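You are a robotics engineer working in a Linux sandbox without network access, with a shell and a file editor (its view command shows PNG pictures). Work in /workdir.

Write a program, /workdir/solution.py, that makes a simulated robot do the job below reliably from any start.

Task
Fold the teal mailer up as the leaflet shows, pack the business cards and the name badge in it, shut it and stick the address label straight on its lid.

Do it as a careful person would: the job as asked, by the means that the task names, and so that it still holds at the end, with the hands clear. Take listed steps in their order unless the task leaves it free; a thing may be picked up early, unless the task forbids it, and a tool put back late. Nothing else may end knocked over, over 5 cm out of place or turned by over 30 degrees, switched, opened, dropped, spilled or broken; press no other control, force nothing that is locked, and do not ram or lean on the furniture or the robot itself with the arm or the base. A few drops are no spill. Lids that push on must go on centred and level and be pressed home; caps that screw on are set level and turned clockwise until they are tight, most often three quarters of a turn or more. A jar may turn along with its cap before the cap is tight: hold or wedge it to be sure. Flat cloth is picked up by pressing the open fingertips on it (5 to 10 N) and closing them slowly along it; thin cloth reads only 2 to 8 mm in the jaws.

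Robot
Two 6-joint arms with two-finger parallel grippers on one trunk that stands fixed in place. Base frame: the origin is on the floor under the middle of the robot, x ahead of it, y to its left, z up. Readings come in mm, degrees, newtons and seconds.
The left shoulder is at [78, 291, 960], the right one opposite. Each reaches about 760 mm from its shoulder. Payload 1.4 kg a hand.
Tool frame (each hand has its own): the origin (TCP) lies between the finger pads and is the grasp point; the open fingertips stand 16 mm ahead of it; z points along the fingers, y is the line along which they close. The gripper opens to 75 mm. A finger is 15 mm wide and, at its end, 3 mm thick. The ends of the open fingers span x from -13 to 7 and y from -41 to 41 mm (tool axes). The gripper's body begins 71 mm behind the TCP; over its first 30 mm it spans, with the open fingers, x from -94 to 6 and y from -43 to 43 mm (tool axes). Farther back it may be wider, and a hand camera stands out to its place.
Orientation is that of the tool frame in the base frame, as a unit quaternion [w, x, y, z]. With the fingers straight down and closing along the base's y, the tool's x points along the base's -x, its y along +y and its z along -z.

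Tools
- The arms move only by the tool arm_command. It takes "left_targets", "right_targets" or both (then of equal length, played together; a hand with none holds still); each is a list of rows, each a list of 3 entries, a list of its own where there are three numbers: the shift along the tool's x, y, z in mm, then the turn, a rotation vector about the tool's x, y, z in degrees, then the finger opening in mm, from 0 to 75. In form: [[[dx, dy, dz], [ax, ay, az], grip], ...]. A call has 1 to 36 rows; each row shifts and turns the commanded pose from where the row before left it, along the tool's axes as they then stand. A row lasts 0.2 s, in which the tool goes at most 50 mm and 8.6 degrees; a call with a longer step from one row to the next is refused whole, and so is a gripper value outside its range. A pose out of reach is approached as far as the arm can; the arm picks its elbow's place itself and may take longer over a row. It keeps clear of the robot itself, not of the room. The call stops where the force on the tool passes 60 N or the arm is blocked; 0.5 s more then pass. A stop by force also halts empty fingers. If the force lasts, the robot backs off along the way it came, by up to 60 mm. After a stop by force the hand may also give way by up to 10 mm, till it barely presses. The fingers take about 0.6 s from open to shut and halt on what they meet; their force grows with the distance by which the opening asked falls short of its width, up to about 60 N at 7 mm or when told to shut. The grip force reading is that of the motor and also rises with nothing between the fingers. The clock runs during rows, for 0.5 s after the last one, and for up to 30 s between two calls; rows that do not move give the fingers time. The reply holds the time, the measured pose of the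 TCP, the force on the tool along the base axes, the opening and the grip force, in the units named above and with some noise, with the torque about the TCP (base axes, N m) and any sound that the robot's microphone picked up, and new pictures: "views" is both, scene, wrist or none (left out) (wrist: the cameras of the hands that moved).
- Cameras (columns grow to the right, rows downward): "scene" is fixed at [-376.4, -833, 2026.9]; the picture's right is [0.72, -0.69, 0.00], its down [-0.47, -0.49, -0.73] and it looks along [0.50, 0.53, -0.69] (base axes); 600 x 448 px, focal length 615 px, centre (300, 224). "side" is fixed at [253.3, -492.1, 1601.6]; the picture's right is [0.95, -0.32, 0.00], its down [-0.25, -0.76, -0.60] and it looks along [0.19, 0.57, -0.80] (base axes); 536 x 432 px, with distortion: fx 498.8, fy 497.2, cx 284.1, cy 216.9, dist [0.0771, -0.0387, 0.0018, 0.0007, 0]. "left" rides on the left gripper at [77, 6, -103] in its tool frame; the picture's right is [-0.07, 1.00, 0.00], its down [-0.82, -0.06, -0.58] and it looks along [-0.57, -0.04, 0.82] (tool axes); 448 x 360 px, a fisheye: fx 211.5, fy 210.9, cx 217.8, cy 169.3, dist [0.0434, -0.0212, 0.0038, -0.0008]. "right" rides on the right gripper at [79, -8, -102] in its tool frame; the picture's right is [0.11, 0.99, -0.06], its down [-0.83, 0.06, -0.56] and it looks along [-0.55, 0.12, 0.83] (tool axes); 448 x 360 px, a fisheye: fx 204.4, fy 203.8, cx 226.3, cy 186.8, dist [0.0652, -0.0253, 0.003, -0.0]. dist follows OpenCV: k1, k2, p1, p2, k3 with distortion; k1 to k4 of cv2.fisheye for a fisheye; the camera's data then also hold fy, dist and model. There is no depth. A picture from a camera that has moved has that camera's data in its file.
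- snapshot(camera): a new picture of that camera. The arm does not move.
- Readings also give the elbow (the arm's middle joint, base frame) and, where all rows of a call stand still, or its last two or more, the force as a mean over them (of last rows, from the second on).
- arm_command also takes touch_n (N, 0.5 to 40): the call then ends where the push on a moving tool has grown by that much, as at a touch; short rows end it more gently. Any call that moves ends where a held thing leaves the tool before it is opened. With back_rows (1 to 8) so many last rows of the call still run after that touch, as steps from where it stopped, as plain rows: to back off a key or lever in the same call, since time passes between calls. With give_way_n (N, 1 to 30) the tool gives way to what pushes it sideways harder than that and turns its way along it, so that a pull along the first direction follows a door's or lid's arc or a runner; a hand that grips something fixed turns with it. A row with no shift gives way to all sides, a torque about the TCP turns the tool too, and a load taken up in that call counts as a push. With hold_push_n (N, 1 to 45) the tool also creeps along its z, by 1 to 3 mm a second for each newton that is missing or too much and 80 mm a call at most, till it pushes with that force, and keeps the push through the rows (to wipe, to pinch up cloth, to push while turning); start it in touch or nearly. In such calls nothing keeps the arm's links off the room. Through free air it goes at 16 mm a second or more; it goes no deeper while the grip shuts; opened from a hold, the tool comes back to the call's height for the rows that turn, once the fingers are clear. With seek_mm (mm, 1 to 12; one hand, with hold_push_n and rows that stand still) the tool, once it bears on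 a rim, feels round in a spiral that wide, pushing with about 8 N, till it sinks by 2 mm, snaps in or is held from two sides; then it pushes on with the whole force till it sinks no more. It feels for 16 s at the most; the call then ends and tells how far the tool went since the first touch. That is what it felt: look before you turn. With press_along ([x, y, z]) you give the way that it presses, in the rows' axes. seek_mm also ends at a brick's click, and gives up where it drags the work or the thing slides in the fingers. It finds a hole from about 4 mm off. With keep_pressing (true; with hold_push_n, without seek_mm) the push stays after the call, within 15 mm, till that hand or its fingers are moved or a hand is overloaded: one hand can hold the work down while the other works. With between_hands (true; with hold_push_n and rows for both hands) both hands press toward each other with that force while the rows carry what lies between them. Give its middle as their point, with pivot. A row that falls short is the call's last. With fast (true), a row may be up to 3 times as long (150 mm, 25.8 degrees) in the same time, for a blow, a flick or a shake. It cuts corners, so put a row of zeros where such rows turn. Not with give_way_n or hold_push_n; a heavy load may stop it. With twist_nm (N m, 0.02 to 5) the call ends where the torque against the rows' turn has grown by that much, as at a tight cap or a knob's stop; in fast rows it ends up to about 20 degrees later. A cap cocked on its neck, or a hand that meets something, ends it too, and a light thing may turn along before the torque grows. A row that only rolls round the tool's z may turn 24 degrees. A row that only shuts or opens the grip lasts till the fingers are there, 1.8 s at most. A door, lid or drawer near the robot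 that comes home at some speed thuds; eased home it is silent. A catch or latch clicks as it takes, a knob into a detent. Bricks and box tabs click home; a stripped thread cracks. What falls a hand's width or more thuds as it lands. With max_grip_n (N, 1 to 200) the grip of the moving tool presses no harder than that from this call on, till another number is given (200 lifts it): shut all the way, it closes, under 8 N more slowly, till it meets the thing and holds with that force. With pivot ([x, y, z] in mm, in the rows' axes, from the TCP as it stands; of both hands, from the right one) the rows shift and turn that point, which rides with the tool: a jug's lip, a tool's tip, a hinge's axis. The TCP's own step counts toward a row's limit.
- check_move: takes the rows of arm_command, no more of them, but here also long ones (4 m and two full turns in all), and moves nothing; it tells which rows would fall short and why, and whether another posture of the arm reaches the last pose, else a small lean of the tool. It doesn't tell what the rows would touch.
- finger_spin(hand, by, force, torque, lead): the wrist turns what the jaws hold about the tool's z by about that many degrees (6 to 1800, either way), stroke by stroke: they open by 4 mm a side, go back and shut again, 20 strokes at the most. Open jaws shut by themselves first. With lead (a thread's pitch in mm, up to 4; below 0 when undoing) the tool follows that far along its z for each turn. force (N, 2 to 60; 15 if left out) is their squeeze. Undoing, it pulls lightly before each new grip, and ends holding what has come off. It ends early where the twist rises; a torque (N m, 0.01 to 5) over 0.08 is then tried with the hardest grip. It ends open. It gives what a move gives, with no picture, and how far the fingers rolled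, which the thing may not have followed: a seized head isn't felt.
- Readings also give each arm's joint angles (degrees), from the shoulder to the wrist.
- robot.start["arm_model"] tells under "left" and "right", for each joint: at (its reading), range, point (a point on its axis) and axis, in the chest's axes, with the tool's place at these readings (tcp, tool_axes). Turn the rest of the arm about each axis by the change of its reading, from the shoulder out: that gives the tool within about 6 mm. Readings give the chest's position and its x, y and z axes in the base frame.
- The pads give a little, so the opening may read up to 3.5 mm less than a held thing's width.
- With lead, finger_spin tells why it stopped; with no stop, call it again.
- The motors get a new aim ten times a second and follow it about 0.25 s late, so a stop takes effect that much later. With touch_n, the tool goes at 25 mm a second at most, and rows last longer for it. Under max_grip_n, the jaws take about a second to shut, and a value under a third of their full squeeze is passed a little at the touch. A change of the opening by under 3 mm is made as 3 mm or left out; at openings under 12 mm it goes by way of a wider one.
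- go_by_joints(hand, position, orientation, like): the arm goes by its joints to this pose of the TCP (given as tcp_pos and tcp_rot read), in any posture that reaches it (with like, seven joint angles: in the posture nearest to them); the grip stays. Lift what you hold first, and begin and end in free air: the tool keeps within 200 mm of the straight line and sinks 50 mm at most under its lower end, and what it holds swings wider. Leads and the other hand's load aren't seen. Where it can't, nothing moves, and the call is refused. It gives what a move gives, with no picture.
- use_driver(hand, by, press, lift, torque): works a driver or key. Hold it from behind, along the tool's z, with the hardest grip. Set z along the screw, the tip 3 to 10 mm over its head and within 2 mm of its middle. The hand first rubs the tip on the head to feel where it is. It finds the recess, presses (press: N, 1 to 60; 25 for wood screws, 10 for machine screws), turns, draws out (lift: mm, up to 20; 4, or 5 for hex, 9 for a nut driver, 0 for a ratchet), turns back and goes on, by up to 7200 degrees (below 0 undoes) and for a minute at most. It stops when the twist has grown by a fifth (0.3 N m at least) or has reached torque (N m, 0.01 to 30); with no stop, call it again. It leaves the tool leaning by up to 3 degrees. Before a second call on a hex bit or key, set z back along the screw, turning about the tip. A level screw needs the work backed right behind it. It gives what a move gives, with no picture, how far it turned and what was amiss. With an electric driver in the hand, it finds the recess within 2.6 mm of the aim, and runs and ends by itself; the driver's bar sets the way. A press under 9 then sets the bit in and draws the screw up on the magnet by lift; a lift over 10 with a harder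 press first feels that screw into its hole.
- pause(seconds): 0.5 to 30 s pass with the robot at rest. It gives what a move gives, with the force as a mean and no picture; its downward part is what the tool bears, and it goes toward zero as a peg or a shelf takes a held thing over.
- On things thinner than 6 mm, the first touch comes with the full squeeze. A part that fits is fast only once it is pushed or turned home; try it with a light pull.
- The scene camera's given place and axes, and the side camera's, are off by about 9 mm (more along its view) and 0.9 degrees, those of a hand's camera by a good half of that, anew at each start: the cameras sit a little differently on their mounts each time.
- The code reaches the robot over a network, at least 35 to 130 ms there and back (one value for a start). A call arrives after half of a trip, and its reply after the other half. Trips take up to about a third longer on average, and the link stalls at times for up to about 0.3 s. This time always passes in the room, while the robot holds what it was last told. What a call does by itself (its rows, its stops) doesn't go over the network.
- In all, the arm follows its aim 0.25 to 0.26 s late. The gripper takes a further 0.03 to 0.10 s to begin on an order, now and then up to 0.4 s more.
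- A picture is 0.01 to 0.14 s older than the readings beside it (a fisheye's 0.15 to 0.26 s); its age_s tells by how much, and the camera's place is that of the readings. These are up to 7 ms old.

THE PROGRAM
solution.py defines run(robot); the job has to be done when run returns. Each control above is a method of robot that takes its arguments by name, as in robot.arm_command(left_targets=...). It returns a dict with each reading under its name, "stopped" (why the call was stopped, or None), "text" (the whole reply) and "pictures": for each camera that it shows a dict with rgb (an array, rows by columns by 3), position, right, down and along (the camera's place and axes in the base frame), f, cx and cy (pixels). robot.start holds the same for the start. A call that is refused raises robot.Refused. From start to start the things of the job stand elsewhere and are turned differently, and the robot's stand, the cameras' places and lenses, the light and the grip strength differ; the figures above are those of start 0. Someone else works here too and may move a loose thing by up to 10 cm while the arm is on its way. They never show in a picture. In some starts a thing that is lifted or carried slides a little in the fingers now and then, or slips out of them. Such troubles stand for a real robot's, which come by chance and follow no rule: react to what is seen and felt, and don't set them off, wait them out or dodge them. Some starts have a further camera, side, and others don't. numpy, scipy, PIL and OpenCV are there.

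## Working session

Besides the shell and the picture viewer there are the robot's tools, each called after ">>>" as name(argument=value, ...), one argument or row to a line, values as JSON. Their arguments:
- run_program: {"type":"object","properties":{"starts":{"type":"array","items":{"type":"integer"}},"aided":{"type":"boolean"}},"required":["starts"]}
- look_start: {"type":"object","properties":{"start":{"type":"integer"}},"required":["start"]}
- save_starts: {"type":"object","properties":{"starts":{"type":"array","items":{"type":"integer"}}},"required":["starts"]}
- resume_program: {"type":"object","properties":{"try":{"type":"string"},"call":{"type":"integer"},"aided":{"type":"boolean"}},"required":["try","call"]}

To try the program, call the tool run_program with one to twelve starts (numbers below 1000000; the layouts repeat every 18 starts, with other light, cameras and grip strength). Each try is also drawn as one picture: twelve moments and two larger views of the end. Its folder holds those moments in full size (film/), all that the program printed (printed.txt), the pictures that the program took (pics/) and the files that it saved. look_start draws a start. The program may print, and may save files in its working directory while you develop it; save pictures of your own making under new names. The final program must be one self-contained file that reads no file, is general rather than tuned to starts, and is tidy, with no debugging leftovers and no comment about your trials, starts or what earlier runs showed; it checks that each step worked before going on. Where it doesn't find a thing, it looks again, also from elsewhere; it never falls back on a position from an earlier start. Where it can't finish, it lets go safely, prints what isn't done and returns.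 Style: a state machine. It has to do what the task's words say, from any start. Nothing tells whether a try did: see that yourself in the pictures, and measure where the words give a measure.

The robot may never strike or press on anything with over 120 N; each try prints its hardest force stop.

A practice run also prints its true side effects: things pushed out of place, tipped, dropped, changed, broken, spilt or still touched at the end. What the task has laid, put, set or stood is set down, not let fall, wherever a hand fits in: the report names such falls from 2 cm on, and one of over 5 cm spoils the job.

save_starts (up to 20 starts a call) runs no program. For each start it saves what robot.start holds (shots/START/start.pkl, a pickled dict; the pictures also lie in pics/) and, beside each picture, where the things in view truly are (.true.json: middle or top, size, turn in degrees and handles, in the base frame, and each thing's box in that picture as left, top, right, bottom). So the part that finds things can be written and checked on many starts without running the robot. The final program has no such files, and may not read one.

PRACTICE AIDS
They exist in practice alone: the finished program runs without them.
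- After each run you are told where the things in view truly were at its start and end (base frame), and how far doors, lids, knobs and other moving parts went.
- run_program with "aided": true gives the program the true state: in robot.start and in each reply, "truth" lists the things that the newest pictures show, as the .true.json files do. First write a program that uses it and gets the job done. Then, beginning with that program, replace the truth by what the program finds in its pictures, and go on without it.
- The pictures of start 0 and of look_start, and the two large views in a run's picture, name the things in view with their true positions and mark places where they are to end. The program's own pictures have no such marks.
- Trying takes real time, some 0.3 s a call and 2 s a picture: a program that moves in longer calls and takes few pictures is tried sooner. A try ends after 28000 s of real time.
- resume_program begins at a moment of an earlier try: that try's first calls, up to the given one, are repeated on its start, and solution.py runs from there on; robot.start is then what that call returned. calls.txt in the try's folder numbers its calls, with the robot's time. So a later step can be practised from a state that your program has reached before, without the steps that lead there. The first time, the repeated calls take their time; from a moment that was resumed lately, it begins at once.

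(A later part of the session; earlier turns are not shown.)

```bash
cd /workdir/s; cat q.sh l.sh o.sh; for s in 11 13; do echo == $s; sh q.sh 109_$s '1,$p' 3500; echo; done; echo; sh q.sh 109_4 '1,/pack/p' 2000
```

```text
# short log: no step lines, no leans; states only when they change
sh /workdir/s/o.sh $1 | grep -v "^ *site\|easiest\|^ *\.[0-9]\|leans" | sed -n "${2:-p}" | awk '/^#/{ if ($3==p && NF==3) {print $1; next}; p=$3; if (NF==3) {print $1, $3; next} } {print}' | tr '\n' '|' | sed 's/ *| */|/g;s/,7[456][0-9]\//\//g' | cut -c1-${3:-4500}; echo
sh /workdir/s/o.sh $1 | grep -v "^ *site\|easiest" | sed -n "${2:-p}" | tr '\n' '|' | sed 's/ *| */|/g' | cut -c1-${3:-4500}; echo
# o.sh run [lines] : compact logs
for d in /workdir/runs/$(printf %03d ${1%%_*})_start$(echo $1 | grep _ | cut -d_ -f2 | grep . || echo '*'); do echo "== ${d##*/}"; grep -v "leans {'.': 0\(, '.': 0\)*}" $d/out.txt | grep -v "${3:-zzzz}" | sed -n "${2:-p}" | cut -c1-170 | sed 's/  */ /g;s/\. / /g;s/\.\]/]/g' ; done
== 11
== 109_start11|#0 survey|M 401,40/-105 edge [297.3 477.1 755.8] -0.8|#144 lay_out_blank|T 382,-1/-91|#157|T 385,2/-90 fr=69|#172|#172 fold_front|T 385,3/-90 fr=88 lfe=-9 rfe=-9|#186|#186 fold_back|grasp 37.2 37.4 1.8|!#195 stop row 7 (right hand): the held thing left the tool heard: crack|grasp 36.4 36.4 0.1|grasp 35.6 35.3 0.1|grasp 34.8 34.4 0.0|grasp 34.0 34.4 0.1|grasp 33.2 33.3 0.1|grasp 32.4 32.8 1.9|aside name badge [ 515 -320 771.8] 6.1 52.0|T 382,18/-85|#227|T 376,38/-81|#247|T 370,51/-76|#266|T 393,0/-90 rfe=0|T 389,17/-85 rfe=-9|#294|T 383,28/-80|#315|T 377,39/-75 lfe=0|#337|T 395,0/-90|T 393,16/-85 lfe=-9|#369|T 389,29/-81|#389|T 382,42/-76|#409|T 397,0/-90 lfe=0|T 398,14/-84 lfe=-9|#439|T 392,27/-80|#462|T 385,36/-76|#484|T 395,1/-90 lfe=0|T 392,15/-85 lfe=-9|#514|T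 384,27/-80|Not done: fold back, fold ears, fold sides, pack, fold wings, fold flap, shut, take label, stick label, press label, inspect|T 384,27/-80 lfe=0|M [-0.1 0.5 0.1] ?0.00 lfe=-8|#543 t1351 real 1324 cpu 70|


== 13
== 109_start13|#0 survey|M 425,40/134 edge [235.9 414.6 751.4] 2.3|#145 lay_out_blank|T 451,17/143|#158|T 423,-26/175|T 423,-26/175|#178|grasp 35.3 35.2 1.3|grasp 34.5 34.8 3.5|!#187 stop row 6 (right hand): the held thing left the tool heard: crack|grasp 33.7 33.2 0.0|grasp 32.9 33.2 0.0|grasp 32.1 32.2 0.1|grasp 31.3 31.2 0.1|grasp 30.5 30.4 0.7|lay_out_blank: the right hand finds nothing to hold|#192|T 423,-26/175|lay_out_blank: no name badge to be seen|#212|T 423,-26/175 lfe=4|lay_out_blank: no name badge to be seen|#229|T 423,-26/175|lay_out_blank: no name badge to be seen|#246|T 423,-26/175|lay_out_blank: no name badge to be seen|#261|T 423,-26/175|lay_out_blank: no name badge to be seen|#277|T 423,-26/175 lfe=0|!#293 right hand out of reach, approached as far as the arm can: row 28 (row 28: the arm would meet the robot's body|lay_out_blank: a pose was out of reach|#293|T 423,-26/175 ri=-4|lay_out_blank: no name badge to be seen|#314|T 423,-26/175|lay_out_blank: no name badge to be seen|#329|T 423,-26/175 lbe=4 ri=0|lay_out_blank: no name badge to be seen|#344|T 423,-26/175 lfe=4|lay_out_blank: no name badge to be seen|#361|T 423,-26/175 lbe=0 ri=-6|!#379 right hand out of reach, approached as far as the arm can: row 10 (row 10: the arm would meet the robot's body|lay_out_blank: a pose was out of reach|#379|T 423,-26/175|lay_out_blank: no name badge to be seen|#398|T 423,-26/175 ri=0|lay_out_blank: no name badge to be seen|#417|T 423,-26/175|lay_out_blank: no name badge to be seen|#433|T 423,-26/175 li=4|lay_out_blank: no name badge to be seen|#450|T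 423,-26/175 lbe=4|lay_out_blank: no name badge to be seen|#469|T 423,-26/175|lay_out_blank: no name badge to be seen|#484|T 423,-26/175 lt=-4|lay_out_blank: no name badge to be seen|#503|T 423,-26/175|lay_out_blank: no name badge to be seen|#520|T 423,-26/175|lay_out_blank: no name badge to be seen|#535|T 423,-26/175 lbe=0 ri=-11|lay_out_blank: no name badge to be seen|#552|T 423,-26/175 ri=0|lay_out_blank: no name badge to be seen|#567|T 423,-26/175 ri=-13|lay_out_blank: no name badge to be seen|#584|T 423,-26/175 lt=-0|lay_out_blank: no name badge to be seen|#599|T 423,-26/175 ri=0|lay_out_blank: no name badge to be seen|#614|T 423,-26/175 li=0 ri=-13|lay_out_blank: no name badge to be seen|#631|T 423,-26/175|lay_out_blank: no name badge to be seen|Not done: lay out blank, fold front, fold back, fold ears, fold sides, pack, fold wings, fold flap, shut, take label, stick label, press label, inspect|T 423,-26/175 lbe=4 ri=0|#652 t1452 real 1064 cpu 234|



== 109_start4|#0 survey|M 524,117/138 edge [298.3 474.4 744.6] 6.8|#144 lay_out_blank|grasp 36.9 37.3 2.0|!#153 stop row 7 (right hand): the held thing left the tool heard: crack|grasp 36.1 36.1 0.0|grasp 35.3 35.2 0.1|grasp 34.5 34.0 0.1|grasp 33.7 34.0 0.1|grasp 32.9 33.1 0.2|grasp 32.1 32.4 1.8|aside name badge [ 470 -305 760.6] 6.2 54.4|~#165 business cards [ 705 -269 753] 52 0|T 524,91/-178|#179|T 440,3/-88|#201|T 443,4/-88 fr=68|#217|#217 fold_front|T 444,5/-88 fr=86|#234|#234 fold_back|T 438,17/-84|#256|T 450,-2/-106|rake 13.7 [ 707.5 -273.3 762.8] -18.7 -107.0|~#275 business cards [ 597 -229 753] 51 0|grasp 60.0 60.0 0.8|grasp 59.2 60.0 7.0|grasp 58.4 59.8 10.9|aside business cards [ 515 -215 762.6] 51.9 17.8|T 450,14/-101|#316|!#332 the left forearm leant on something, up to 5 N:|T 446,30/-104 ba=41|#339|T 447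,30/-104 fr=70 ba=91 lbe=-12 rbe=-12|#357|#357 fold_ears|T 422,72/-90|T 422,74/-89 ba=83 lfe=89 lbe=88|#387|T 420,73/-89 fr=76 rfe=86 rbe=96|M [-0.7 1.7 0.1] ?0.00 rfe=92|#408|#408 fold_sides|T 420,72/-89 ba=91|#421|!#441 heard: click, click|T 410,90/-90 fr=88 rfe=93 ro=90 rt=94 ri=86|#449|!#467 heard: click, click|T 405,83/-91 lo=90 lt=97 li=84 rbe=90 ri=92|#475|#475 pack|
```

```bash
cd /workdir/s; cat 80_job.py
```

```text
# ---------------------------------------------------------------------------- the state machine

SITES = np.array(list(itertools.product(np.arange(335, 486, 15.0), np.arange(-240, 241, 24.0), np.arange(-114, -65, 8.0))))
OVERHANG = 21           # of the front wall over the bench's edge, for the first fold
LABEL_SEATS = shift(15, 0, WALL + CARD) @ turn(Z, np.array([90, -90]))
LABEL_SAG = 6           # degrees by which it hangs from the jaws
CLEARING_TILTS, PACKING_TILTS, OVER_WALL = (20, 30, 10, 0, 38, -10, 45), (36, 32, 40), 68
STATES = ('survey', 'lay_out_blank', 'fold_front', 'fold_back', 'fold_ears', 'fold_sides', 'pack',
          'fold_wings', 'fold_flap', 'shut', 'take_label', 'stick_label', 'press_label', 'inspect')
PATIENCE = dict.fromkeys(STATES, 14) | {'lay_out_blank': 30, 'pack': 20}       # visits that a state may have


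class Job:
    """Each state is a method that does a part of the job, or sees it done, and names the next state."""

    def __init__(self, robot):
        self.bench = Bench()
        self.hands = Hands(robot, self.bench)
        self.eyes, self.worker = Eyes(self.hands), Worker(self.hands)
        self.slider = Slider(self.worker)
        self.state, self.visits, self.shaken = 'survey', Counter(), False
        self.peaks, self.locked = {}, set()
        self.label_grip = self.label_home = None

    @property
    def mailer(self):
        return self.bench.mailer

    def run(self):
        while self.state != 'done':
            self.visits[self.state] += 1
            if self.visits[self.state] > PATIENCE[self.state]:
                self.give_up()
                return
            self.advance()

    def advance(self):
        try:
            if self.shaken:
                self.recover()
            self.state = getattr(self, self.state)()
        except Setback as setback:
            print(f'{self.state}: {setback}')
            self.shaken = True

    def recover(self):
        """Frees the hands after a setback and looks at the mailer anew."""
        self.free_hands()
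        if self.mailer:
            self.eyes.watch(PANEL)
        if self.hands[RIGHT].load:
            self.lay_aside(self.swept_by(self.mailer.pose[None]))
        self.shaken = False

    def give_up(self):
        print('Not done:', ', '.join(STATES[STATES.index(self.state):]).replace('_', ' '))
        for step in (self.recover, self.return_label, lambda: self.hands.park(LEFT), lambda: self.hands.park(RIGHT)):
            try:
                step()
            except Setback as setback:
                print(f'letting go: {setback}')

    def free_hands(self):
        if self.hands[RIGHT].has_lost_item():
            item, self.hands[RIGHT].load = self.hands[RIGHT].held(), None
            self.eyes.note(item._replace(pose=shift(*place(item.pose)[:2], self.bench.height + item.size[Z])))
        for hand in sorted(HANDS, key=lambda hand: -place(self.hands[hand].pose)[Z]):
            if self.hands[hand].load is None:
                self.worker.withdraw(hand)
            if self.hands[hand].adrift:
                self.hands.realign(hand)

    # ---- choosing where to work

    def loose_items(self):
        return [self.bench.things[name] for name in ITEMS if name not in self.bench.packed]

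    def site_costs(self, sites):
        """How poor these places are for the mailer as it is, whatever is to be done there."""
        points = carry(sites, self.mailer.moved(np.eye(4)).edges()[0][::5])
        gaps = self.bench.distance(points, (MAILER,) + ITEMS).min(1)
        crowding = sum(distance_to_block(points, *item.block()).min(1) < 15 for item in self.loose_items())
        return 3 * np.maximum(15 - gaps, 0) + 8 * crowding

    def best_site(self, scripts, sites, fits_here, leans=LEANS):
        """The best pose for the mailer (None: where it is) and the best of the scripts to play there."""
        x, y = place(sites)[:, X], place(sites)[:, Y]
        costs = self.site_costs(sites)
        liking = 0.06 * np.abs(x - 395) + 0.025 * np.abs(y) + 0.12 * np.abs(yaw_of(sites) + 90 - 0.6 * atan(y, x))
        few = np.argsort(costs + liking)[:90:2]
        sites, costs = sites[few], costs[few] + (30 if 20 < self.mailer['back'] < 50 else 10) + 0.5 * liking[few]
        if fits_here:
            sites, costs = np.concatenate([sites, self.mailer.pose[None]]), np.r_[costs, 0]
        totals = np.array([costs + self.worker.judge_at_mailer(script, sites, leans)[0] + 2 * rank for rank, script in enumerate(scripts)])
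        choice, site = np.unravel_index(totals.argmin(), totals.shape)
        LOG('site', choice, place(sites[site]), yaw_of(sites[site]), totals.min(), totals[:, -1] if fits_here else '')
        return None if fits_here and site == len(sites) - 1 else sites[site], choice

    def bring_mailer(self, scripts, leans=LEANS):
        """Takes the mailer to where one of the scripts can be played, and tells which."""
        def supported(poses):
            floor = carry(poses, [(x, -HALF_DEPTH, 0) for x in (-HALF_WIDTH, HALF_WIDTH)])
            return self.bench.inset(floor).min(-1)

        sites = shift(SITES[:, 0], SITES[:, 1], place(self.mailer.pose)[Z]) @ turn(Z, SITES[:, 2])
        site, choice = self.best_site(scripts, sites[supported(sites) > 10], supported(self.mailer.pose) > 0, leans)
        if site is not None:
            self.carry_mailer(site)
        return choice

    def work_on_mailer(self, scripts, later=(), leans=LEANS):
        return self.perform(scripts[self.bring_mailer([script + list(later) for script in scripts], leans)], later, leans=leans)

    def perform(self, script, later=(), path=None, leans=LEANS):
        """Makes room for a script and for the mailer's path, and plays the script; gives the hands' leans."""
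        frame = self.mailer.pose
        leans = self.worker.judge_at_mailer(script + list(later), frame, leans)[1]
        sweeps = self.worker.sweeps(script, frame, leans)
        self.make_room(np.vstack(list(sweeps.values()) + ([] if path is None else [self.swept_by(path)])))
        for hand in sweeps:
            self.hands.make_way(hand, frame @ key_ways(script, hand)[0])
        LOG('leans', leans)
        self.worker.play(script, frame, leans)
        return leans

    def swept_by(self, path):
        points = carry(path, self.mailer.moved(np.eye(4)).edges()[0][::4]).reshape(-1, 3)
        return np.c_[points, np.full(len(points), 4)]

    def carry_mailer(self, site):
        here = self.mailer.pose
        scripts = [carry_script(hand, self.mailer, inv(here) @ site) for hand in HANDS]
        script = min(scripts, key=lambda script: self.worker.judge_at_mailer(script, here)[0])
        self.perform(script, path=blend(here, site, np.linspace(0, 1, 8)))
        self.bench.mailer = self.mailer.moved(site)
        self.eyes.watch()

    def make_room(self, spheres):
        """Sets aside the items that lie in the way of these spheres (x, y, z, radius)."""
        for name in [item.name for item in self.loose_items()]:
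            if (distance_to_block(spheres[:, :3], *self.bench.things[name].block()) - spheres[:, 3]).min() < 10:
                self.set_aside(name, spheres)

    # ---- handling the items

    def grip_costs(self, item, poses, tilts):
        """The grips (half turn, tilt) with these tilts, and how hard each is with the item at each of these poses."""
        grips = list(itertools.product((0, 180), tilts))
        ignoring = (item.name, MAILER) if self.mailer['front'] < 20 else (item.name,)
        return grips, np.array([tilts.index(tilt) + self.worker.judge(pick_script(RIGHT, item, on_item(item, half_turn, tilt)), poses, ignoring)[0]
                                for half_turn, tilt in grips])

    def pick_up(self, item, tilts):
        """Picks an item up, if a grip with one of these tilts is in reach; tells whether one was."""
        grips, costs = self.grip_costs(item, item.pose, tilts)
        half_turn, tilt = grips[costs.argmin()]
        LOG('easiest', half_turn, tilt, costs.min())
        if costs.min() > 20:
            return False
        arm, (hover, lower) = self.hands[RIGHT], pick_script(RIGHT, item, on_item(item, half_turn, tilt))
        self.worker.play([hover], item.pose)
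        if not self.eyes.still_there(item.name, RIGHT):
            raise Setback(f'the {item.name} moved')
        self.worker.play([lower], item.pose)
        self.hands.grasp(RIGHT, item.size[Y])
        arm.load = item._replace(pose=inv(on_item(item, 0, tilt)))
        del self.bench.things[item.name]
        self.hands.follow(RIGHT, [Way(shift(0, 0, 45) @ arm.aim.pose, arm.aim.grip)])
        return True

    def put_down(self, seat, depth):
        arm = self.hands[RIGHT]
        *lower, leave = put_script(RIGHT, arm.aim.grip, inv(arm.load.pose), depth)
        self.worker.play(lower, seat)
        self.eyes.note(arm.load._replace(pose=seat))
        arm.load = None
        self.worker.play([leave], seat)

    def best_rake(self, item):
        """The cost, script and frame of the best way to draw an item to where it can be gripped."""
        headings = np.arange(0, 360, 10.0)
        frames, options = rake_frames(item, headings), []
        for length in (50, 100):
            paths = shift(*(-np.linspace(0.4 * length, length + 15, 5)[:, None] * frames[:, None, :3, 0]).T) @ item.pose
            outline = np.vstack([item._replace(pose=np.eye(4)).corners()[1::2], np.zeros(3)])
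            points = carry(paths, outline)
            room = np.minimum(self.bench.distance(points, (item.name,)), self.bench.inset(points) - 15).min((0, 2))
            ends = shift(*-length * frames[:, :3, 0].T) @ item.pose
            costs = (3 * np.maximum(8 - room, 0) + 0.4 * np.minimum(self.grip_costs(item, ends, CLEARING_TILTS)[1].min(0), 60)
                     + 0.1 * np.maximum(norm((place(ends) - SHOULDER[RIGHT])[:, :2], axis=1) - 480, 0) + 3 * np.abs(sin(2 * headings)))
            for tilt, roll in itertools.product(range(0, 61, 5), (0, 90, -90, 180)):
                script = rake_script(RIGHT, length, tilt, roll)
                totals = costs + self.worker.judge(script, frames, (item.name,))[0] + abs(tilt - 10) / 8
                options.append((totals.min(), script, frames[totals.argmin()]))
        return min(options, key=lambda option: option[0])

    def set_aside(self, name, spheres):
        """Lays an item where it is easy to pick up and clear of these spheres."""
        self.hands.park(LEFT)
        for _ in range(5):
            item = self.eyes.find(name, RIGHT)
            if self.pick_up(item, CLEARING_TILTS):
                self.lay_aside(spheres)
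                return
            neighbours = [other.name for other in self.loose_items() if other.name != name and apart(other.pose, item.pose)[0] < 200]
            cost, script, frame = self.best_rake(item)
            LOG('rake', cost, place(item.pose), yaw_of(frame), place(script[1].ways[-1].pose)[X])
            if cost > 25 and neighbours and self.pick_up(self.eyes.find(neighbours[0], RIGHT), CLEARING_TILTS):
                self.lay_aside(np.vstack([spheres, np.r_[place(item.pose), 150]]))
            elif cost < 90:
                self.worker.play(script, frame)
                self.eyes.note(item._replace(pose=shift(*place(self.hands[RIGHT].pose - frame)[:2], 0) @ item.pose))
            else:
                break
        raise Setback(f'the {name} cannot be picked up')

    def lay_aside(self, spheres):
        item = self.hands[RIGHT].load
        spots = level_points(np.arange(260, 640, 15.0), np.arange(-620, 60, 15.0), self.bench.height + item.size[Z]).reshape(-1, 3)
        out = (spots - SHOULDER[RIGHT]) * [1, 1, 0]
        seats = shift(*spots.T) @ turn(Z, atan(out[:, Y], out[:, X]))
        corners = carry(seats, item._replace(pose=np.eye(4)).corners()[1::2])
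        low = spheres[spheres[:, Z] - spheres[:, 3] < self.bench.height + 40]
        room = np.min([self.bench.distance(corners).min(1), self.bench.distance(spots) - 25, self.bench.inset(corners).min(1) + 15,
                       [(distance_to_block(low[:, :3], seat, item.size / 2) - low[:, 3]).min() for seat in seats]], 0)
        costs = (0.03 * np.maximum(55 - room, 0) ** 2 + 0.04 * np.abs(norm(out, axis=1) - 430) + 0.04 * np.abs(spots[:, Y] + 440)
                 + self.worker.judge(put_script(RIGHT, item.size[Y], inv(item.pose), 35), seats, ())[0])
        LOG('aside', item.name, spots[costs.argmin()], costs.min(), room[costs.argmin()])
        self.put_down(seats[costs.argmin()], 35)

    def is_inside(self, item):
        return (np.abs(place(inv(self.mailer.pose) @ item.pose)[:2]) < (HALF_WIDTH, HALF_DEPTH)).all()

    def return_label(self):
        if self.hands[LEFT].load:
            self.worker.play(sum(lay_script(LEFT, *self.label_grip), []), self.label_home)
            self.hands[LEFT].load = None

    def lock_side(self, hand, leans):
        """Levers on a rolled side wall till its tabs click, and lets it go."""
        arm, clicks = self.hands[hand], self.hands.clicks
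        for _ in range(4):
            self.worker.play([squeeze_step(hand, min(arm.width + 3.5, 20))], self.mailer.pose, leans)
            if arm.width < 6.8:
                break
        for step in lever_steps(hand):
            home = self.hands.clicks >= clicks + 2
            self.worker.play([step], self.mailer.pose, leans)
            if home or apart(arm.pose, arm.aim.pose)[0] > 90:
                break
        self.hands.wait(6)
        slid = place(arm.pose - self.mailer.pose @ astride_side(hand, 98, 29, 0))
        self.bench.mailer = self.mailer.moved(shift(*slid[:2], 0) @ self.mailer.pose)
        self.hands.let_go(hand, 18)
        self.worker.play(leave_side(hand, arm.width), self.mailer.pose, leans)

    def next_peak(self, crease, usual, wanted, most):
        """How far to overbend a crease: as usual at first, then by what the last bend fell short."""
        if crease in self.peaks and self.mailer[crease] > wanted - 30:
            usual = max(usual, self.peaks[crease] + (wanted - self.mailer[crease]) / SPRING)
        self.peaks[crease] = min(usual, most)
        return self.peaks[crease]

    # ---- the states

    def survey(self):
        self.eyes.survey()
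        return 'lay_out_blank'

    def lay_out_blank(self):
        """Slides the blank till its front wall juts out over the bench's edge, and makes the first fold."""
        def overhangs(poses):
            return -self.bench.inset(carry(poses, [(x, -HALF_DEPTH - WALL, 0) for x in (-50, 50)]))

        if self.mailer['front'] > 50:
            return 'fold_front'
        facing_edge = turn(Z, yaw_of(self.bench.corner) - 90)
        sites = shift(400, np.arange(-260, 261, 10.0), place(self.mailer.pose)[Z]) @ facing_edge
        sites = sites @ shift(0, overhangs(sites).mean(1) - OVERHANG, 0)
        scripts = [first_fold_script(hand, self.mailer, tilt) for tilt in (30, 26, 22, 19) for hand in HANDS]
        here = overhangs(self.mailer.pose)
        ready = here.min() > 14 or (self.mailer['front'] > 30 and abs(wrap(yaw_of(self.mailer.pose) + 90)) < 40)
        site, choice = self.best_site(scripts, sites, ready, LEANS[:3])
        if site is None:
            self.perform(scripts[choice], leans=LEANS[:3])
            self.eyes.watch(['front'])
        else:
            short = max(OVERHANG - here.min(), 0) * (apart(site, self.mailer.pose)[0] < 30 and here.min() > 0)
            path = self.slider.path(site @ shift(0, -short, 0))
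            self.make_room(self.swept_by(path) + [0, 0, 0, 10])
            self.slider.slide(path)
            self.eyes.watch()
        return 'lay_out_blank'

    def fold_front(self):
        if self.mailer['front'] > 84 or self.peaks.get('front') == 165:
            return 'fold_back'
        peak = self.next_peak('front', 149, 89, 165)
        self.work_on_mailer([front_script(hand, self.mailer, peak) for hand in HANDS])
        self.eyes.watch(['front'])
        return 'fold_front'

    def fold_back(self):
        if self.mailer['back'] > 87 or (self.mailer['back'] > 75 and self.peaks.get('back') == 165):
            return 'fold_ears'
        if self.mailer['back'] < 28:
            scripts = [lift_lid_script(hand, self.mailer) for hand in (RIGHT, LEFT)]
            sequels = [back_script(hand, self.mailer.folded({'back': 40}), 152) for hand in (RIGHT, LEFT)]
            self.perform(scripts[self.bring_mailer([script + sequel for script, sequel in zip(scripts, sequels)])])
        else:
            peak = self.next_peak('back', 152, 92, 165)
            self.work_on_mailer([back_script(hand, self.mailer, peak) for hand in (RIGHT, LEFT)])
        self.eyes.watch(['back', 'lid', 'front'])
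        return 'fold_back'

    def fold_ears(self):
        for hand in HANDS:
            peaks = {end: self.next_peak(f'{hand} {end} ear', usual, 93, 162) for end, usual in (('back', 154), ('front', 144))
                     if hand not in self.locked and self.mailer[f'{hand} {end} ear'] < 84}
            if peaks:
                self.work_on_mailer([ears_script(hand, self.mailer, peaks)])
                self.eyes.watch([f'{hand} back ear', f'{hand} front ear'])
                return 'fold_ears'
        self.eyes.fixed.update(name for name in PANEL if name.endswith('ear'))
        return 'fold_sides'

    def fold_sides(self):
        if not self.locked and self.mailer['back'] < 83.5 and self.visits['fold_sides'] % 2:
            self.work_on_mailer([back_script(hand, self.mailer) for hand in (RIGHT, LEFT)])
            self.eyes.watch(['back'])
            return 'fold_sides'
        for hand in (RIGHT, LEFT):
            if hand not in self.locked:
                clicks = self.hands.clicks
                script = straddle_side(hand) if self.mailer[f'{hand} outer'] > 73 else side_script(hand, self.mailer)
                self.lock_side(hand, self.work_on_mailer([script], lever_steps(hand)[:3], LEANS[:3]))
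                self.eyes.watch([f'{hand} {part}' for part in ('outer', 'top', 'inner')])
                if self.hands.clicks > clicks and self.mailer[f'{hand} outer'] > 73:
                    self.locked.add(hand)
                    self.eyes.fixed.update(locked_side(hand))
                    self.bench.mailer = self.mailer.folded(locked_side(hand))
                return 'fold_sides'
        return 'pack'

    def pack(self):
        for item in self.loose_items():
            seat = seat_in_mailer(item)
            self.bring_mailer([put_script(RIGHT, item.size[Y], on_item(item, 0, PACKING_TILTS[0]), OVER_WALL, seat)], NO_LEAN)
            self.hands.park(LEFT)
            item = self.eyes.find(item.name, RIGHT)
            if self.is_inside(item):
                self.bench.packed[item.name] = item._replace(pose=inv(self.mailer.pose) @ item.pose)
                del self.bench.things[item.name]
            elif self.pick_up(item, PACKING_TILTS):
                self.eyes.watch()
                self.hands.park(LEFT)
                self.put_down(self.mailer.pose @ seat, OVER_WALL)
                self.eyes.watch()
            else:
                self.set_aside(item.name, self.swept_by(self.mailer.pose[None]) + [0, 0, 0, 15 * self.visits['pack']])
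            return 'pack'
        return 'fold_wings'

    def fold_wings(self):
        for hand in HANDS:
            if self.mailer[f'{hand} wing'] < 92:
                self.work_on_mailer([wing_script(hand, self.mailer, self.next_peak(f'{hand} wing', 174, 98, 195))])
                self.eyes.watch([f'{hand} wing'])
                return 'fold_wings'
        return 'fold_flap'

    def fold_flap(self):
        if self.mailer['flap'] > 45:
            return 'shut'
        self.work_on_mailer([flap_script(hand, self.mailer, 110) for hand in HANDS])
        self.eyes.watch(['flap'])
        return 'fold_flap'

    def shut(self):
        if self.mailer['lid'] > 70:
            return 'take_label'
        self.work_on_mailer([shut_script(hand, self.mailer) for hand in (RIGHT, LEFT)], leans=NO_LEAN)
        self.eyes.watch(['lid', 'flap'])
        return 'shut'

    def lay_strains(self, swing, side):
        """How hard it is to lay the label with this grip, from the front and from the back."""
        return self.worker.judge(sum(lay_script(LEFT, swing, side), []), self.mailer.pose @ LABEL_SEATS, (MAILER,))[0]

    def take_label(self):
        self.hands.park(RIGHT)
        label = self.eyes.find(LABEL, LEFT)
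        options = []
        for swing, side in itertools.product(range(-75, 76, 15), (1, -1)):
            cost = self.lay_strains(swing, side).min() + 0.25 * abs(swing)
            for pitch in range(30, 56, 5):
                peel = peel_script(LEFT, swing, pitch, side)
                options.append((cost + 0.4 * (pitch - 30) + self.worker.judge(peel, label.pose, (LABEL,))[0], peel, swing, side))
        _, peel, swing, side = min(options, key=lambda option: option[0])
        LOG('label', swing, side, self.lay_strains(swing, side), self.worker.judge(peel, label.pose, (LABEL,))[0])
        self.worker.play(peel, label.pose)
        if self.eyes.still_there(LABEL, LEFT):
            raise Setback('the label has stayed on the feeder')
        self.hands[LEFT].load = label._replace(pose=inv(on_label(-27, 0, swing, -LABEL_SAG, side)))
        self.label_grip, self.label_home = (swing, side), self.bench.things.pop(LABEL).pose
        return 'stick_label'

    def stick_label(self):
        if self.hands[LEFT].load is None:
            return 'press_label'
        seat = LABEL_SEATS[self.lay_strains(*self.label_grip).argmin()]
        hover, lay, leave = lay_script(LEFT, *self.label_grip)
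        self.worker.play(hover, self.mailer.pose @ seat)
        self.eyes.watch()
        frame = self.mailer.pose @ seat @ inv(self.eyes.slip_of_label(LEFT))
        self.worker.play(hover + lay, frame)
        self.eyes.note(Thing(STUCK_LABEL, self.mailer.pose @ seat, 1.0))
        self.hands[LEFT].load = None
        high, on = (leaning(RIGHT, *place(seat @ shift(16, 0, z)), 0.9) for z in (35, 1))
        self.worker.play([Step(RIGHT, [Way(high), Way(on), Way(on, force=down(6))], True)], self.mailer.pose)
        self.worker.play(leave, frame)
        self.worker.play([Step(RIGHT, [Way(on), Way(high)])], self.mailer.pose)
        return 'press_label'

    def press_label(self):
        self.hands.park(LEFT)
        seat = inv(self.mailer.pose) @ self.eyes.find(STUCK_LABEL, RIGHT).pose
        for x, y in ((-5, 0), (-28, -16), (-28, 16), (28, 16), (28, -16)):
            self.worker.play(press_steps(RIGHT, *place(seat @ shift(x, y, 0))[:2], 5), self.mailer.pose)
        return 'inspect'

    def inspect(self):
        label = self.eyes.find(STUCK_LABEL, RIGHT)
        self.eyes.watch(['lid'])
        if self.mailer['lid'] < 80:
            print('Not done: the lid has come open.')
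        askew = wrap(yaw_of(label.pose) - yaw_of(self.mailer.pose), 90)
        LOG('askew', askew, place(inv(self.mailer.pose) @ label.pose))
        if abs(askew) > 8:
            print(f'Not done: the label sits {abs(askew):.0f} degrees askew.')
        return 'done'


def run(robot):
    Job(robot).run()
```

```bash
cd /workdir/s; cat 60_motion.py; cat 72_handling.py
```

```text
# -------------------------------------------------------------------------------------- moving

Way = namedtuple('Way', 'pose grip force speed', defaults=(0.0, (0, 0, 0), 12.0))
Way.__doc__ = """A waypoint: fingertip pose, opening, force to exert, and mm a row on the way there."""
ROW_SHIFT, ROW_TURN, CALL_ROWS = 48.0, 8.3, 36
LEAST_GRIP, AMPLE_GRIP = 0.7, 9.0       # newtons


class Arm:
    """One arm: what it was told, what it reads, and how its readings differ from the truth."""

    def __init__(self, hand, reply):
        self.hand = hand
        self.errors = ERROR_MEAN.copy()
        self.white = white_of(reply['pictures'][hand]['rgb'])
        self.load = None                        # the thing held, posed in the fingertips' frame
        self.adrift = False                     # after a row that fell short, its command is only roughly known
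        self.read(reply)
        self.camera = Camera(reply['pictures'][hand])
        self.mount = inv(self.reading) @ self.camera.told_pose
        self.aim = Way(self.pose, WIDE_OPEN)
        self.restart()

    def read(self, reply):
        w, x, y, z = reply[self.hand + '_tcp_rot']
        self.reading = (shift(*reply[self.hand + '_tcp_pos']) @ spin(np.degrees(Rotation.from_quat([x, y, z, w]).as_rotvec()))
                        @ shift(0, 0, TIP_BEYOND_TCP))
        self.joints = joints_for(self.hand, self.reading)[0]
        self.width, self.grip_force = reply[self.hand + '_gripper_width'], reply[self.hand + '_gripper_force']

    def restart(self, command=None):
        """Takes the measured pose as the commanded one, as the robot does after a stop."""
        self.command = self.reading if command is None else command
        self.wanted, self.lead = self.joints, np.zeros(6)
        self.aim = Way(self.pose, self.aim.grip)

    @property
    def pose(self):
        return true_tip_pose(self.hand, self.joints, self.errors)

    def held(self):
        """The thing held, posed in the base frame."""
        return self.load._replace(pose=self.pose @ self.load.pose)

    def has_lost_item(self):
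        return self.load is not None and self.grip_force < LEAST_GRIP

    def joints_to_reach(self, poses):
        """The motor angles at which the fingertips truly are at these poses."""
        joints = joints_for(self.hand, poses)[0]
        for _ in range(3):
            nominal = tip_pose(self.hand, joints) @ inv(true_tip_pose(self.hand, joints, self.errors)) @ poses
            joints = joints_for(self.hand, nominal)[0]
        return joints

    def view(self, picture):
        view = View(picture, self.white)
        view.hand, view.joints, view.reading = self.hand, self.joints, self.reading
        self.correct(view)
        return view

    def correct(self, view):
        view.pose = true_camera_pose(self.hand, view.joints, view.told_pose, self.errors)

    def spheres(self, joints, grip, berth=False):
        """The spheres that cover the arm and what it holds."""
        centres, radii = body_spheres(self.hand, joints, grip, berth)
        if self.load is None:
            return centres, radii
        return np.concatenate([centres, carry(tip_pose(self.hand, joints), self.load.corners())], -2), np.r_[radii, [10] * 8]

    def commands(self, ways):
        """Poses to command for these row-sized steps, led ahead for friction and for the force."""
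        joints = self.joints_to_reach(np.array([way.pose for way in ways]))
        led = pushing_joints(self.hand, joints, [way.force for way in ways])
        for row, wanted in zip(led, joints):
            change = wanted - self.wanted
            self.lead = self.lead + np.clip(np.sign(change) * JOINT_DRAG - self.lead, -np.abs(change), np.abs(change))
            self.wanted = wanted
            row += self.lead
        self.aim = ways[-1]
        return tip_pose(self.hand, np.clip(led, JOINT_LOW + 0.7, JOINT_HIGH - 0.7))

    def force_to_move(self, offset):
        """The force at the fingertips that makes the soft joints give by this much."""
        frames = link_frames(self.hand, self.joints)
        levers = joint_torques(self.hand, frames, place(frames[6]), np.eye(3))
        return np.linalg.solve(1000 * np.radians(levers / JOINT_STIFFNESS) @ levers.T + np.eye(3), offset)

    def row_toward(self, pose, grip):
        """One row that goes as far toward a commanded pose as a row may, and whether it arrives."""
        tcp = shift(0, 0, -TIP_BEYOND_TCP)
        step = inv(self.command @ tcp) @ pose @ tcp
        offset, rotvec = place(step), rotvec_of(step)
        excess = max(1.0, norm(offset) / ROW_SHIFT, norm(rotvec) / ROW_TURN)
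        self.command = self.command @ tcp @ shift(*offset / excess) @ spin(rotvec / excess) @ inv(tcp)
        return [(offset / excess).tolist(), (rotvec / excess).tolist(), float(np.clip(grip, 0, WIDE_OPEN))], excess == 1


def in_rows(starts, plans):
    """Cuts the hands' waypoints into steps of one row each, in step with each other."""
    steps = {hand: [] for hand in plans}
    last = dict(starts)
    for ways in zip(*plans.values()):
        legs = [(last[hand], way) for hand, way in zip(plans, ways)]
        count = 1
        for a, b in legs:
            distance, angle = apart(a.pose, b.pose)
            count = max(count, distance / b.speed, angle / min(7.5, 0.6 * b.speed), norm(np.subtract(a.force, b.force)) / 3)
        fractions = np.linspace(0, 1, int(np.ceil(count - 1e-6)) + 1)[1:]
        for hand, (a, b) in zip(plans, legs):
            steps[hand] += [Way(pose, b.grip, a.force + part * np.subtract(b.force, a.force))
                            for pose, part in zip(blend(a.pose, b.pose, fractions), fractions)]
            last[hand] = b
    return steps


def row_named(text, count):
    """The index of the row that a reply's text names first."""
    numbers = [int(word) for word in text.split() if word.isdigit()] + [1]
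    return min(numbers[0], count) - 1


def lookout(hand, x, y, height):
    out = np.array([x - SHOULDER[hand][X], y - SHOULDER[hand][Y], 0])
    return shift(x, y, height) @ facing(-UP + unit(out) * (norm(out) - 220) / 400, -out)


class Hands:
    """Both arms, moved in true fingertip poses and kept clear of what the bench model holds."""

    def __init__(self, robot, bench):
        self.robot, self.bench = robot, bench
        self.arms = {hand: Arm(hand, robot.start) for hand in HANDS}
        self.random = np.random.default_rng(0)
        self.clicks = 0

    def __getitem__(self, hand):
        return self.arms[hand]

    def take(self, reply):
        for arm in self.arms.values():
            if arm.hand + '_tcp_pos' in reply:
                arm.read(reply)
        self.clicks += str(reply.get('heard', '')).count('click')
        return reply

    def look(self, hand):
        return self[hand].view(self.take(self.robot.snapshot(camera=hand))['pictures'][hand])

    def wait(self, seconds):
        self.take(self.robot.pause(seconds=seconds))

    def play(self, steps):
        """Sends row-sized steps in one call; tells how many of them were done."""
        sent = {hand: [self[hand].command] for hand in steps}
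        commands = {hand: self[hand].commands(ways) for hand, ways in steps.items()}
        rows, origins = {hand: [] for hand in steps}, []
        done = 0
        while done < len(next(iter(steps.values()))) and len(origins) < CALL_ROWS:
            arrived = True
            for hand, ways in steps.items():
                row, there = self[hand].row_toward(commands[hand][done], ways[done].grip)
                rows[hand].append(row)
                sent[hand].append(self[hand].command)
                arrived &= there
            origins.append(done)
            done += arrived
        try:
            reply = self.take(self.robot.arm_command(**{hand + '_targets': rows[hand] for hand in rows}))
        except self.robot.Refused as refusal:
            for hand in steps:
                self[hand].restart(sent[hand][0])
            raise Setback(f'a move was refused: {refusal}') from refusal
        for hand in HANDS if reply['stopped'] else ():
            self[hand].restart()
        if self[RIGHT].has_lost_item():
            raise Setback(f'the {self[RIGHT].load.name} slipped')
        if reply['stopped']:
            if 'left the tool' not in reply['stopped']:
                raise Setback(reply['stopped'])
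            return origins[row_named(reply['stopped'], len(origins))] + 1
        shortfalls = [reply[key] for key in reply if 'out of reach' in key]
        if shortfalls:
            for hand in steps:
                self[hand].restart(sent[hand][row_named(shortfalls[0], len(origins))])
                self[hand].adrift = True
            raise Setback('a pose was out of reach')
        return done

    def together(self, plans):
        """Moves the hands through their waypoints, of which each has equally many."""
        steps = in_rows({hand: self[hand].aim for hand in plans}, plans)
        while any(steps.values()):
            done = self.play({hand: ways[:CALL_ROWS] for hand, ways in steps.items()})
            steps = {hand: ways[done:] for hand, ways in steps.items()}

    def follow(self, hand, ways):
        self.together({hand: ways})

    def settle(self, hand, tolerance=1.5):
        """Leads the command on, in free air, till the hand has really arrived."""
        arm = self[hand]
        for _ in range(2):
            if apart(arm.pose, arm.aim.pose)[0] < tolerance:
                return
            arm.lead = np.clip(arm.lead + 0.8 * (arm.wanted - arm.joints), -1.5, 1.5)
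            self.follow(hand, [arm.aim])

    def press_on(self, hand):
        """Leads a pushing hand on by what it lags behind its aim."""
        arm = self[hand]
        goal, push = arm.aim.pose, unit(arm.aim.force)
        for _ in range(3):
            lag = min(place(goal - arm.pose) @ push, 12)
            if lag < 1.2:
                return
            self.follow(hand, [arm.aim._replace(pose=shift(*lag * push) @ arm.aim.pose, speed=5)])

    def steer(self, hand, ways, most):
        """Goes from waypoint to waypoint against a light load, adding what force it takes to pass through them."""
        arm = self[hand]
        extra = np.subtract(arm.aim.force, ways[0].force, dtype=float)
        for way in ways:
            for _ in range(3):
                self.follow(hand, [way._replace(force=way.force + extra)])
                lag = place(way.pose - arm.pose)
                extra += arm.force_to_move(lag * max(0, 1 - 1.5 / norm(lag)))
                extra /= max(1, norm(extra) / most)
                if norm(lag) < 4.5:
                    break
            if norm(lag) > 16:
                raise Setback(f'something holds the {hand} hand back')

    def grasp(self, hand, width):
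        """Tries ever narrower openings on a thing, till the jaws hold it without crushing it."""
        arm, touches = self[hand], 0
        for opening in width - np.arange(0.5, 6, 0.8):
            self.follow(hand, [arm.aim._replace(grip=opening + 5)] * 3 + [arm.aim._replace(grip=opening)] * 4)
            touches += arm.grip_force > 2 * LEAST_GRIP
            LOG('grasp', opening, arm.width, arm.grip_force)
            if touches == 2 or arm.grip_force > AMPLE_GRIP:
                return
        raise Setback(f'the {hand} hand finds nothing to hold')

    def let_go(self, hand, slack):
        """Halves a hand's push and squeeze without moving it, opens the jaws, and ends the push."""
        arm = self[hand]
        here, opening = arm.pose, min(arm.width + slack, WIDE_OPEN)
        eased = Way(blend(arm.aim.pose, here, [0.55])[0], max(arm.width - 3.2, arm.aim.grip), 0.5 * np.array(arm.aim.force))
        self.follow(hand, [eased] * 2 + [eased._replace(grip=opening)] * 3 + [Way(here, opening)])

    def clearance(self, hand, joints, grip):
        """The least gap between an arm at these angles and anything else."""
        other = self[OTHER[hand]]
        centres, radii = other.spheres(joints_for(other.hand, np.array([other.pose, other.command]))[0], other.width, True)
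        return np.minimum(self.bench.clearance(*self[hand].spheres(joints, grip)),
                          sphere_gap(self[hand].spheres(joints, grip, True), (np.vstack([centres[0], centres[1, BERTH]]), np.r_[radii, radii[BERTH]])))

    def route(self, hand, goal, grip, margin):
        """A clear way through joint space to a pose, as a list of joint angles, or None."""
        ends = np.array([self[hand].aim.pose, goal])
        count = 260
        vias = blend(*ends, np.clip(self.random.uniform(-0.3, 1.3, count), 0, 1))
        vias[:, :3, 3] += (self.random.normal([-20, -30 * SIDE[hand], 70], 70, (count, 3))
                           * self.random.uniform(0.2, 1.6, (count, 1)))
        backed = [pose for d in (25, 60, 110) for end in ends for pose in (shift(0, 0, d) @ end, end @ shift(0, 0, -d))]
        nodes, reach = joints_for(hand, np.concatenate([ends, backed, vias]))
        gaps = self.clearance(hand, nodes, grip)

        def is_clear(joints):
            away = norm(place(tip_pose(hand, joints))[:, None] - place(ends), axis=-1)
            return self.clearance(hand, joints, grip) > np.minimum((gaps[:2] - 3 + 0.2 * away).min(1), margin)

        nodes = nodes[(is_clear(nodes) & (reach > 7)) | (np.arange(len(nodes)) < 2)]
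        tips = place(tip_pose(hand, nodes))
        lengths = norm(tips[:, None] - tips, axis=-1) + 2 * np.abs(nodes[:, None] - nodes).max(-1)
        costs, checked = lengths + 60, set()
        for _ in range(500):
            total, before = csgraph.dijkstra(costs, indices=0, return_predecessors=True)
            if np.isinf(total[1]):
                break
            chain = [1]
            while chain[0]:
                chain.insert(0, before[chain[0]])
            for a, b in zip(chain, chain[1:]):
                if (a, b) not in checked and not is_clear(np.linspace(nodes[a], nodes[b], int(lengths[a, b] / 14) + 3)).all():
                    costs[a, b] = costs[b, a] = np.inf
                    costs[:, [node for node in (a, b) if node > 1]] += 12
                    break
                checked.add((a, b))
            else:
                return nodes[chain]
        return None

    def go(self, hand, pose, grip=None, speed=36.0):
        """Takes a hand through free air to a pose."""
        grip = self[hand].aim.grip if grip is None else grip
        if joints_for(hand, pose)[1] < -3:
            raise Setback('a pose is out of reach')
        for margin in (22, 12, 6):
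            route = self.route(hand, pose, grip, margin)
            if route is not None:
                break
        else:
            raise Setback('there is no clear way')
        poses = tip_pose(hand, np.vstack([np.linspace(a, b, 120) for a, b in zip(route, route[1:])]))
        steps = inv(poses[:-1]) @ poses[1:]
        effort = np.r_[0, np.cumsum(np.maximum(norm(place(steps), axis=1) / speed, norm(rotvec_of(steps), axis=1) / 7.2))]
        paces = np.r_[0.35, 0.7, np.ones(int(effort[-1])), 0.6, 0.3, 0.1]
        marks = np.searchsorted(effort, np.cumsum(paces)[:-1] / paces.sum() * effort[-1])
        self.follow(hand, [Way(step, grip, speed=ROW_SHIFT) for step in list(poses[marks]) + [pose]])

    def park(self, hand):
        self.go(hand, lookout(hand, 300, -380 * SIDE[hand], 1020))

    def realign(self, hand):
        """Gives a hand in free air a known command again, in the usual posture, and parks it."""
        arm = self[hand]
        arm.restart()
        x, y, z, w = Rotation.from_matrix(arm.command[:3, :3]).as_quat()
        try:
            self.take(self.robot.go_by_joints(hand=hand, position=place(arm.command @ shift(0, 0, -TIP_BEYOND_TCP)).tolist(),
                                              orientation=[w, x, y, z], like=np.insert(arm.joints, 2, 0).tolist()))
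        except self.robot.Refused as refusal:
            print(f'the {hand} hand goes on from where it reads: {refusal}')
        arm.adrift = False
        self.park(hand)

    def make_way(self, hand, poses):
        """Parks the other hand if it is in the way of these poses."""
        other = self[OTHER[hand]]
        spheres = self[hand].spheres(joints_for(hand, poses)[0], WIDE_OPEN / 2, True)
        if sphere_gap(spheres, other.spheres(other.joints, other.width, True)).min() < 25:
            self.park(other.hand)


# ----------------------------------------------------------------------- moves in a thing's frame

def on_item(item, half_turn, tilt):
    """A grip across an item's width, with the hand leaning back along its length."""
    return turn(Z, half_turn) @ shift(2, 0, 3 + 7 * abs(sin(tilt)) - item.size[Z]) @ turn(Y, 180 - tilt)


def pick_script(hand, item, hold):
    """Brings the open jaws down round an item."""
    wide = min(item.size[Y] + 22, WIDE_OPEN)
    return [Step(hand, [Way(shift(0, 0, 45) @ hold, wide)], True), Step(hand, [Way(hold, wide, speed=10)] * 2)]


def put_script(hand, grip, hold, depth, seat=np.eye(4)):
    """Brings an item in along its length, so much above its seat, and sets it down."""
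    def at(x, z, opening=grip, back=0.0, speed=8):
        return Way(seat @ shift(x, 0, z) @ hold @ shift(0, 0, -back), opening, speed=speed)

    loose = min(grip + 16, WIDE_OPEN)
    return [Step(hand, [at(-24, depth + 8)], True),
            Step(hand, [at(-3, depth), at(-3, depth / 2), at(0, 2.5), at(0, 2.5)]),
            Step(hand, [at(0, 2.5, loose)] * 4 + [at(0, depth - 15, loose, 25, 12)])]


def seat_in_mailer(item):
    """Where an item's top belongs: against the back wall, clear of where the wings and the flap come down."""
    return shift({CARDS: 34, BADGE: -38}[item.name], HALF_DEPTH - item.size[X] / 2, item.size[Z] + CARD / 2) @ turn(Z, 90)


def rake_frames(item, headings):
    """Frames beyond the item's edges in these directions from its middle, with x pointing away from it."""
    edges = np.minimum(*(item.size[:2, None] / 2 / np.maximum(np.abs([cos(headings), sin(headings)]), 0.01)))
    return item.pose @ turn(Z, headings) @ shift(edges + 8, 0, 0)


def rake_script(hand, length, tilt, roll):
    """The shut fingers bear on an item's edge from beyond it and draw it along."""
    def at(x, z, tilt):
        return shift(x, 0, z) @ turn(Y, 180 - tilt) @ turn(Z, roll)

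    after, end = min(tilt, max(tilt - 15, 15)), -length - 12
    return [Step(hand, [Way(at(-10, 35, tilt))], True),
            Step(hand, [Way(at(2, 5, tilt)), Way(at(2, -7, tilt), force=down(1.5)), Way(at(end, -8, after), force=down(1.5), speed=9),
                        Way(at(end + 5, -6, after)), Way(at(end + 5, 40, after))])]


def on_label(x, z, swing, pitch, side, back=0.0):
    """Jaws round the label's free end; with a swing they come from aside and take a corner."""
    corner = -16 * np.clip(swing / 30, -1, 1)
    return shift(x, corner, z) @ turn(Z, swing) @ tip(-back, 0, 0, (cos(pitch), 0, -sin(pitch)), (0, side, 0))


def peel_script(hand, swing, pitch, side):
    def at(x, z, back=0.0, pitch=pitch):
        return on_label(x, z, swing, pitch, side, back)

    return [Step(hand, [Way(at(-27, 14, 38), 26)], True),
            Step(hand, [Way(at(-27, 2, 24), 24), Way(at(-27, 0), 24, speed=8), Way(at(-27, 0), 24)]),
            Step(hand, [Way(at(-27, 0), 12)] + [Way(at(-27, 0))] * 4
                 + [Way(at(-25, 10), speed=5), Way(at(-21, 25), speed=5), Way(at(-17, 45), speed=5), Way(at(-20, 85), speed=8)])]


def lay_script(hand, swing, side):
    """Rolls the label down from its far end; the other hand pins it while the jaws draw off."""
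    def at(x, z, pitch, back=0.0):
        return on_label(x, z, swing, pitch, side, back)

    return ([Step(hand, [Way(at(-19, 75, 30))], True)],
            [Step(hand, [Way(at(-19, 50, 30), speed=8)] + [Way(at(*stage), speed=5) for stage in ((-19, 36, 30), (-24, 20, 25), (-28, 6, 22))])],
            [Step(hand, [Way(at(-28, 9, 22), 12)] * 4 + [Way(at(-28, 9, 22, 30), 12, speed=5), Way(at(-28, 35, 22, 70), 12)])])
```

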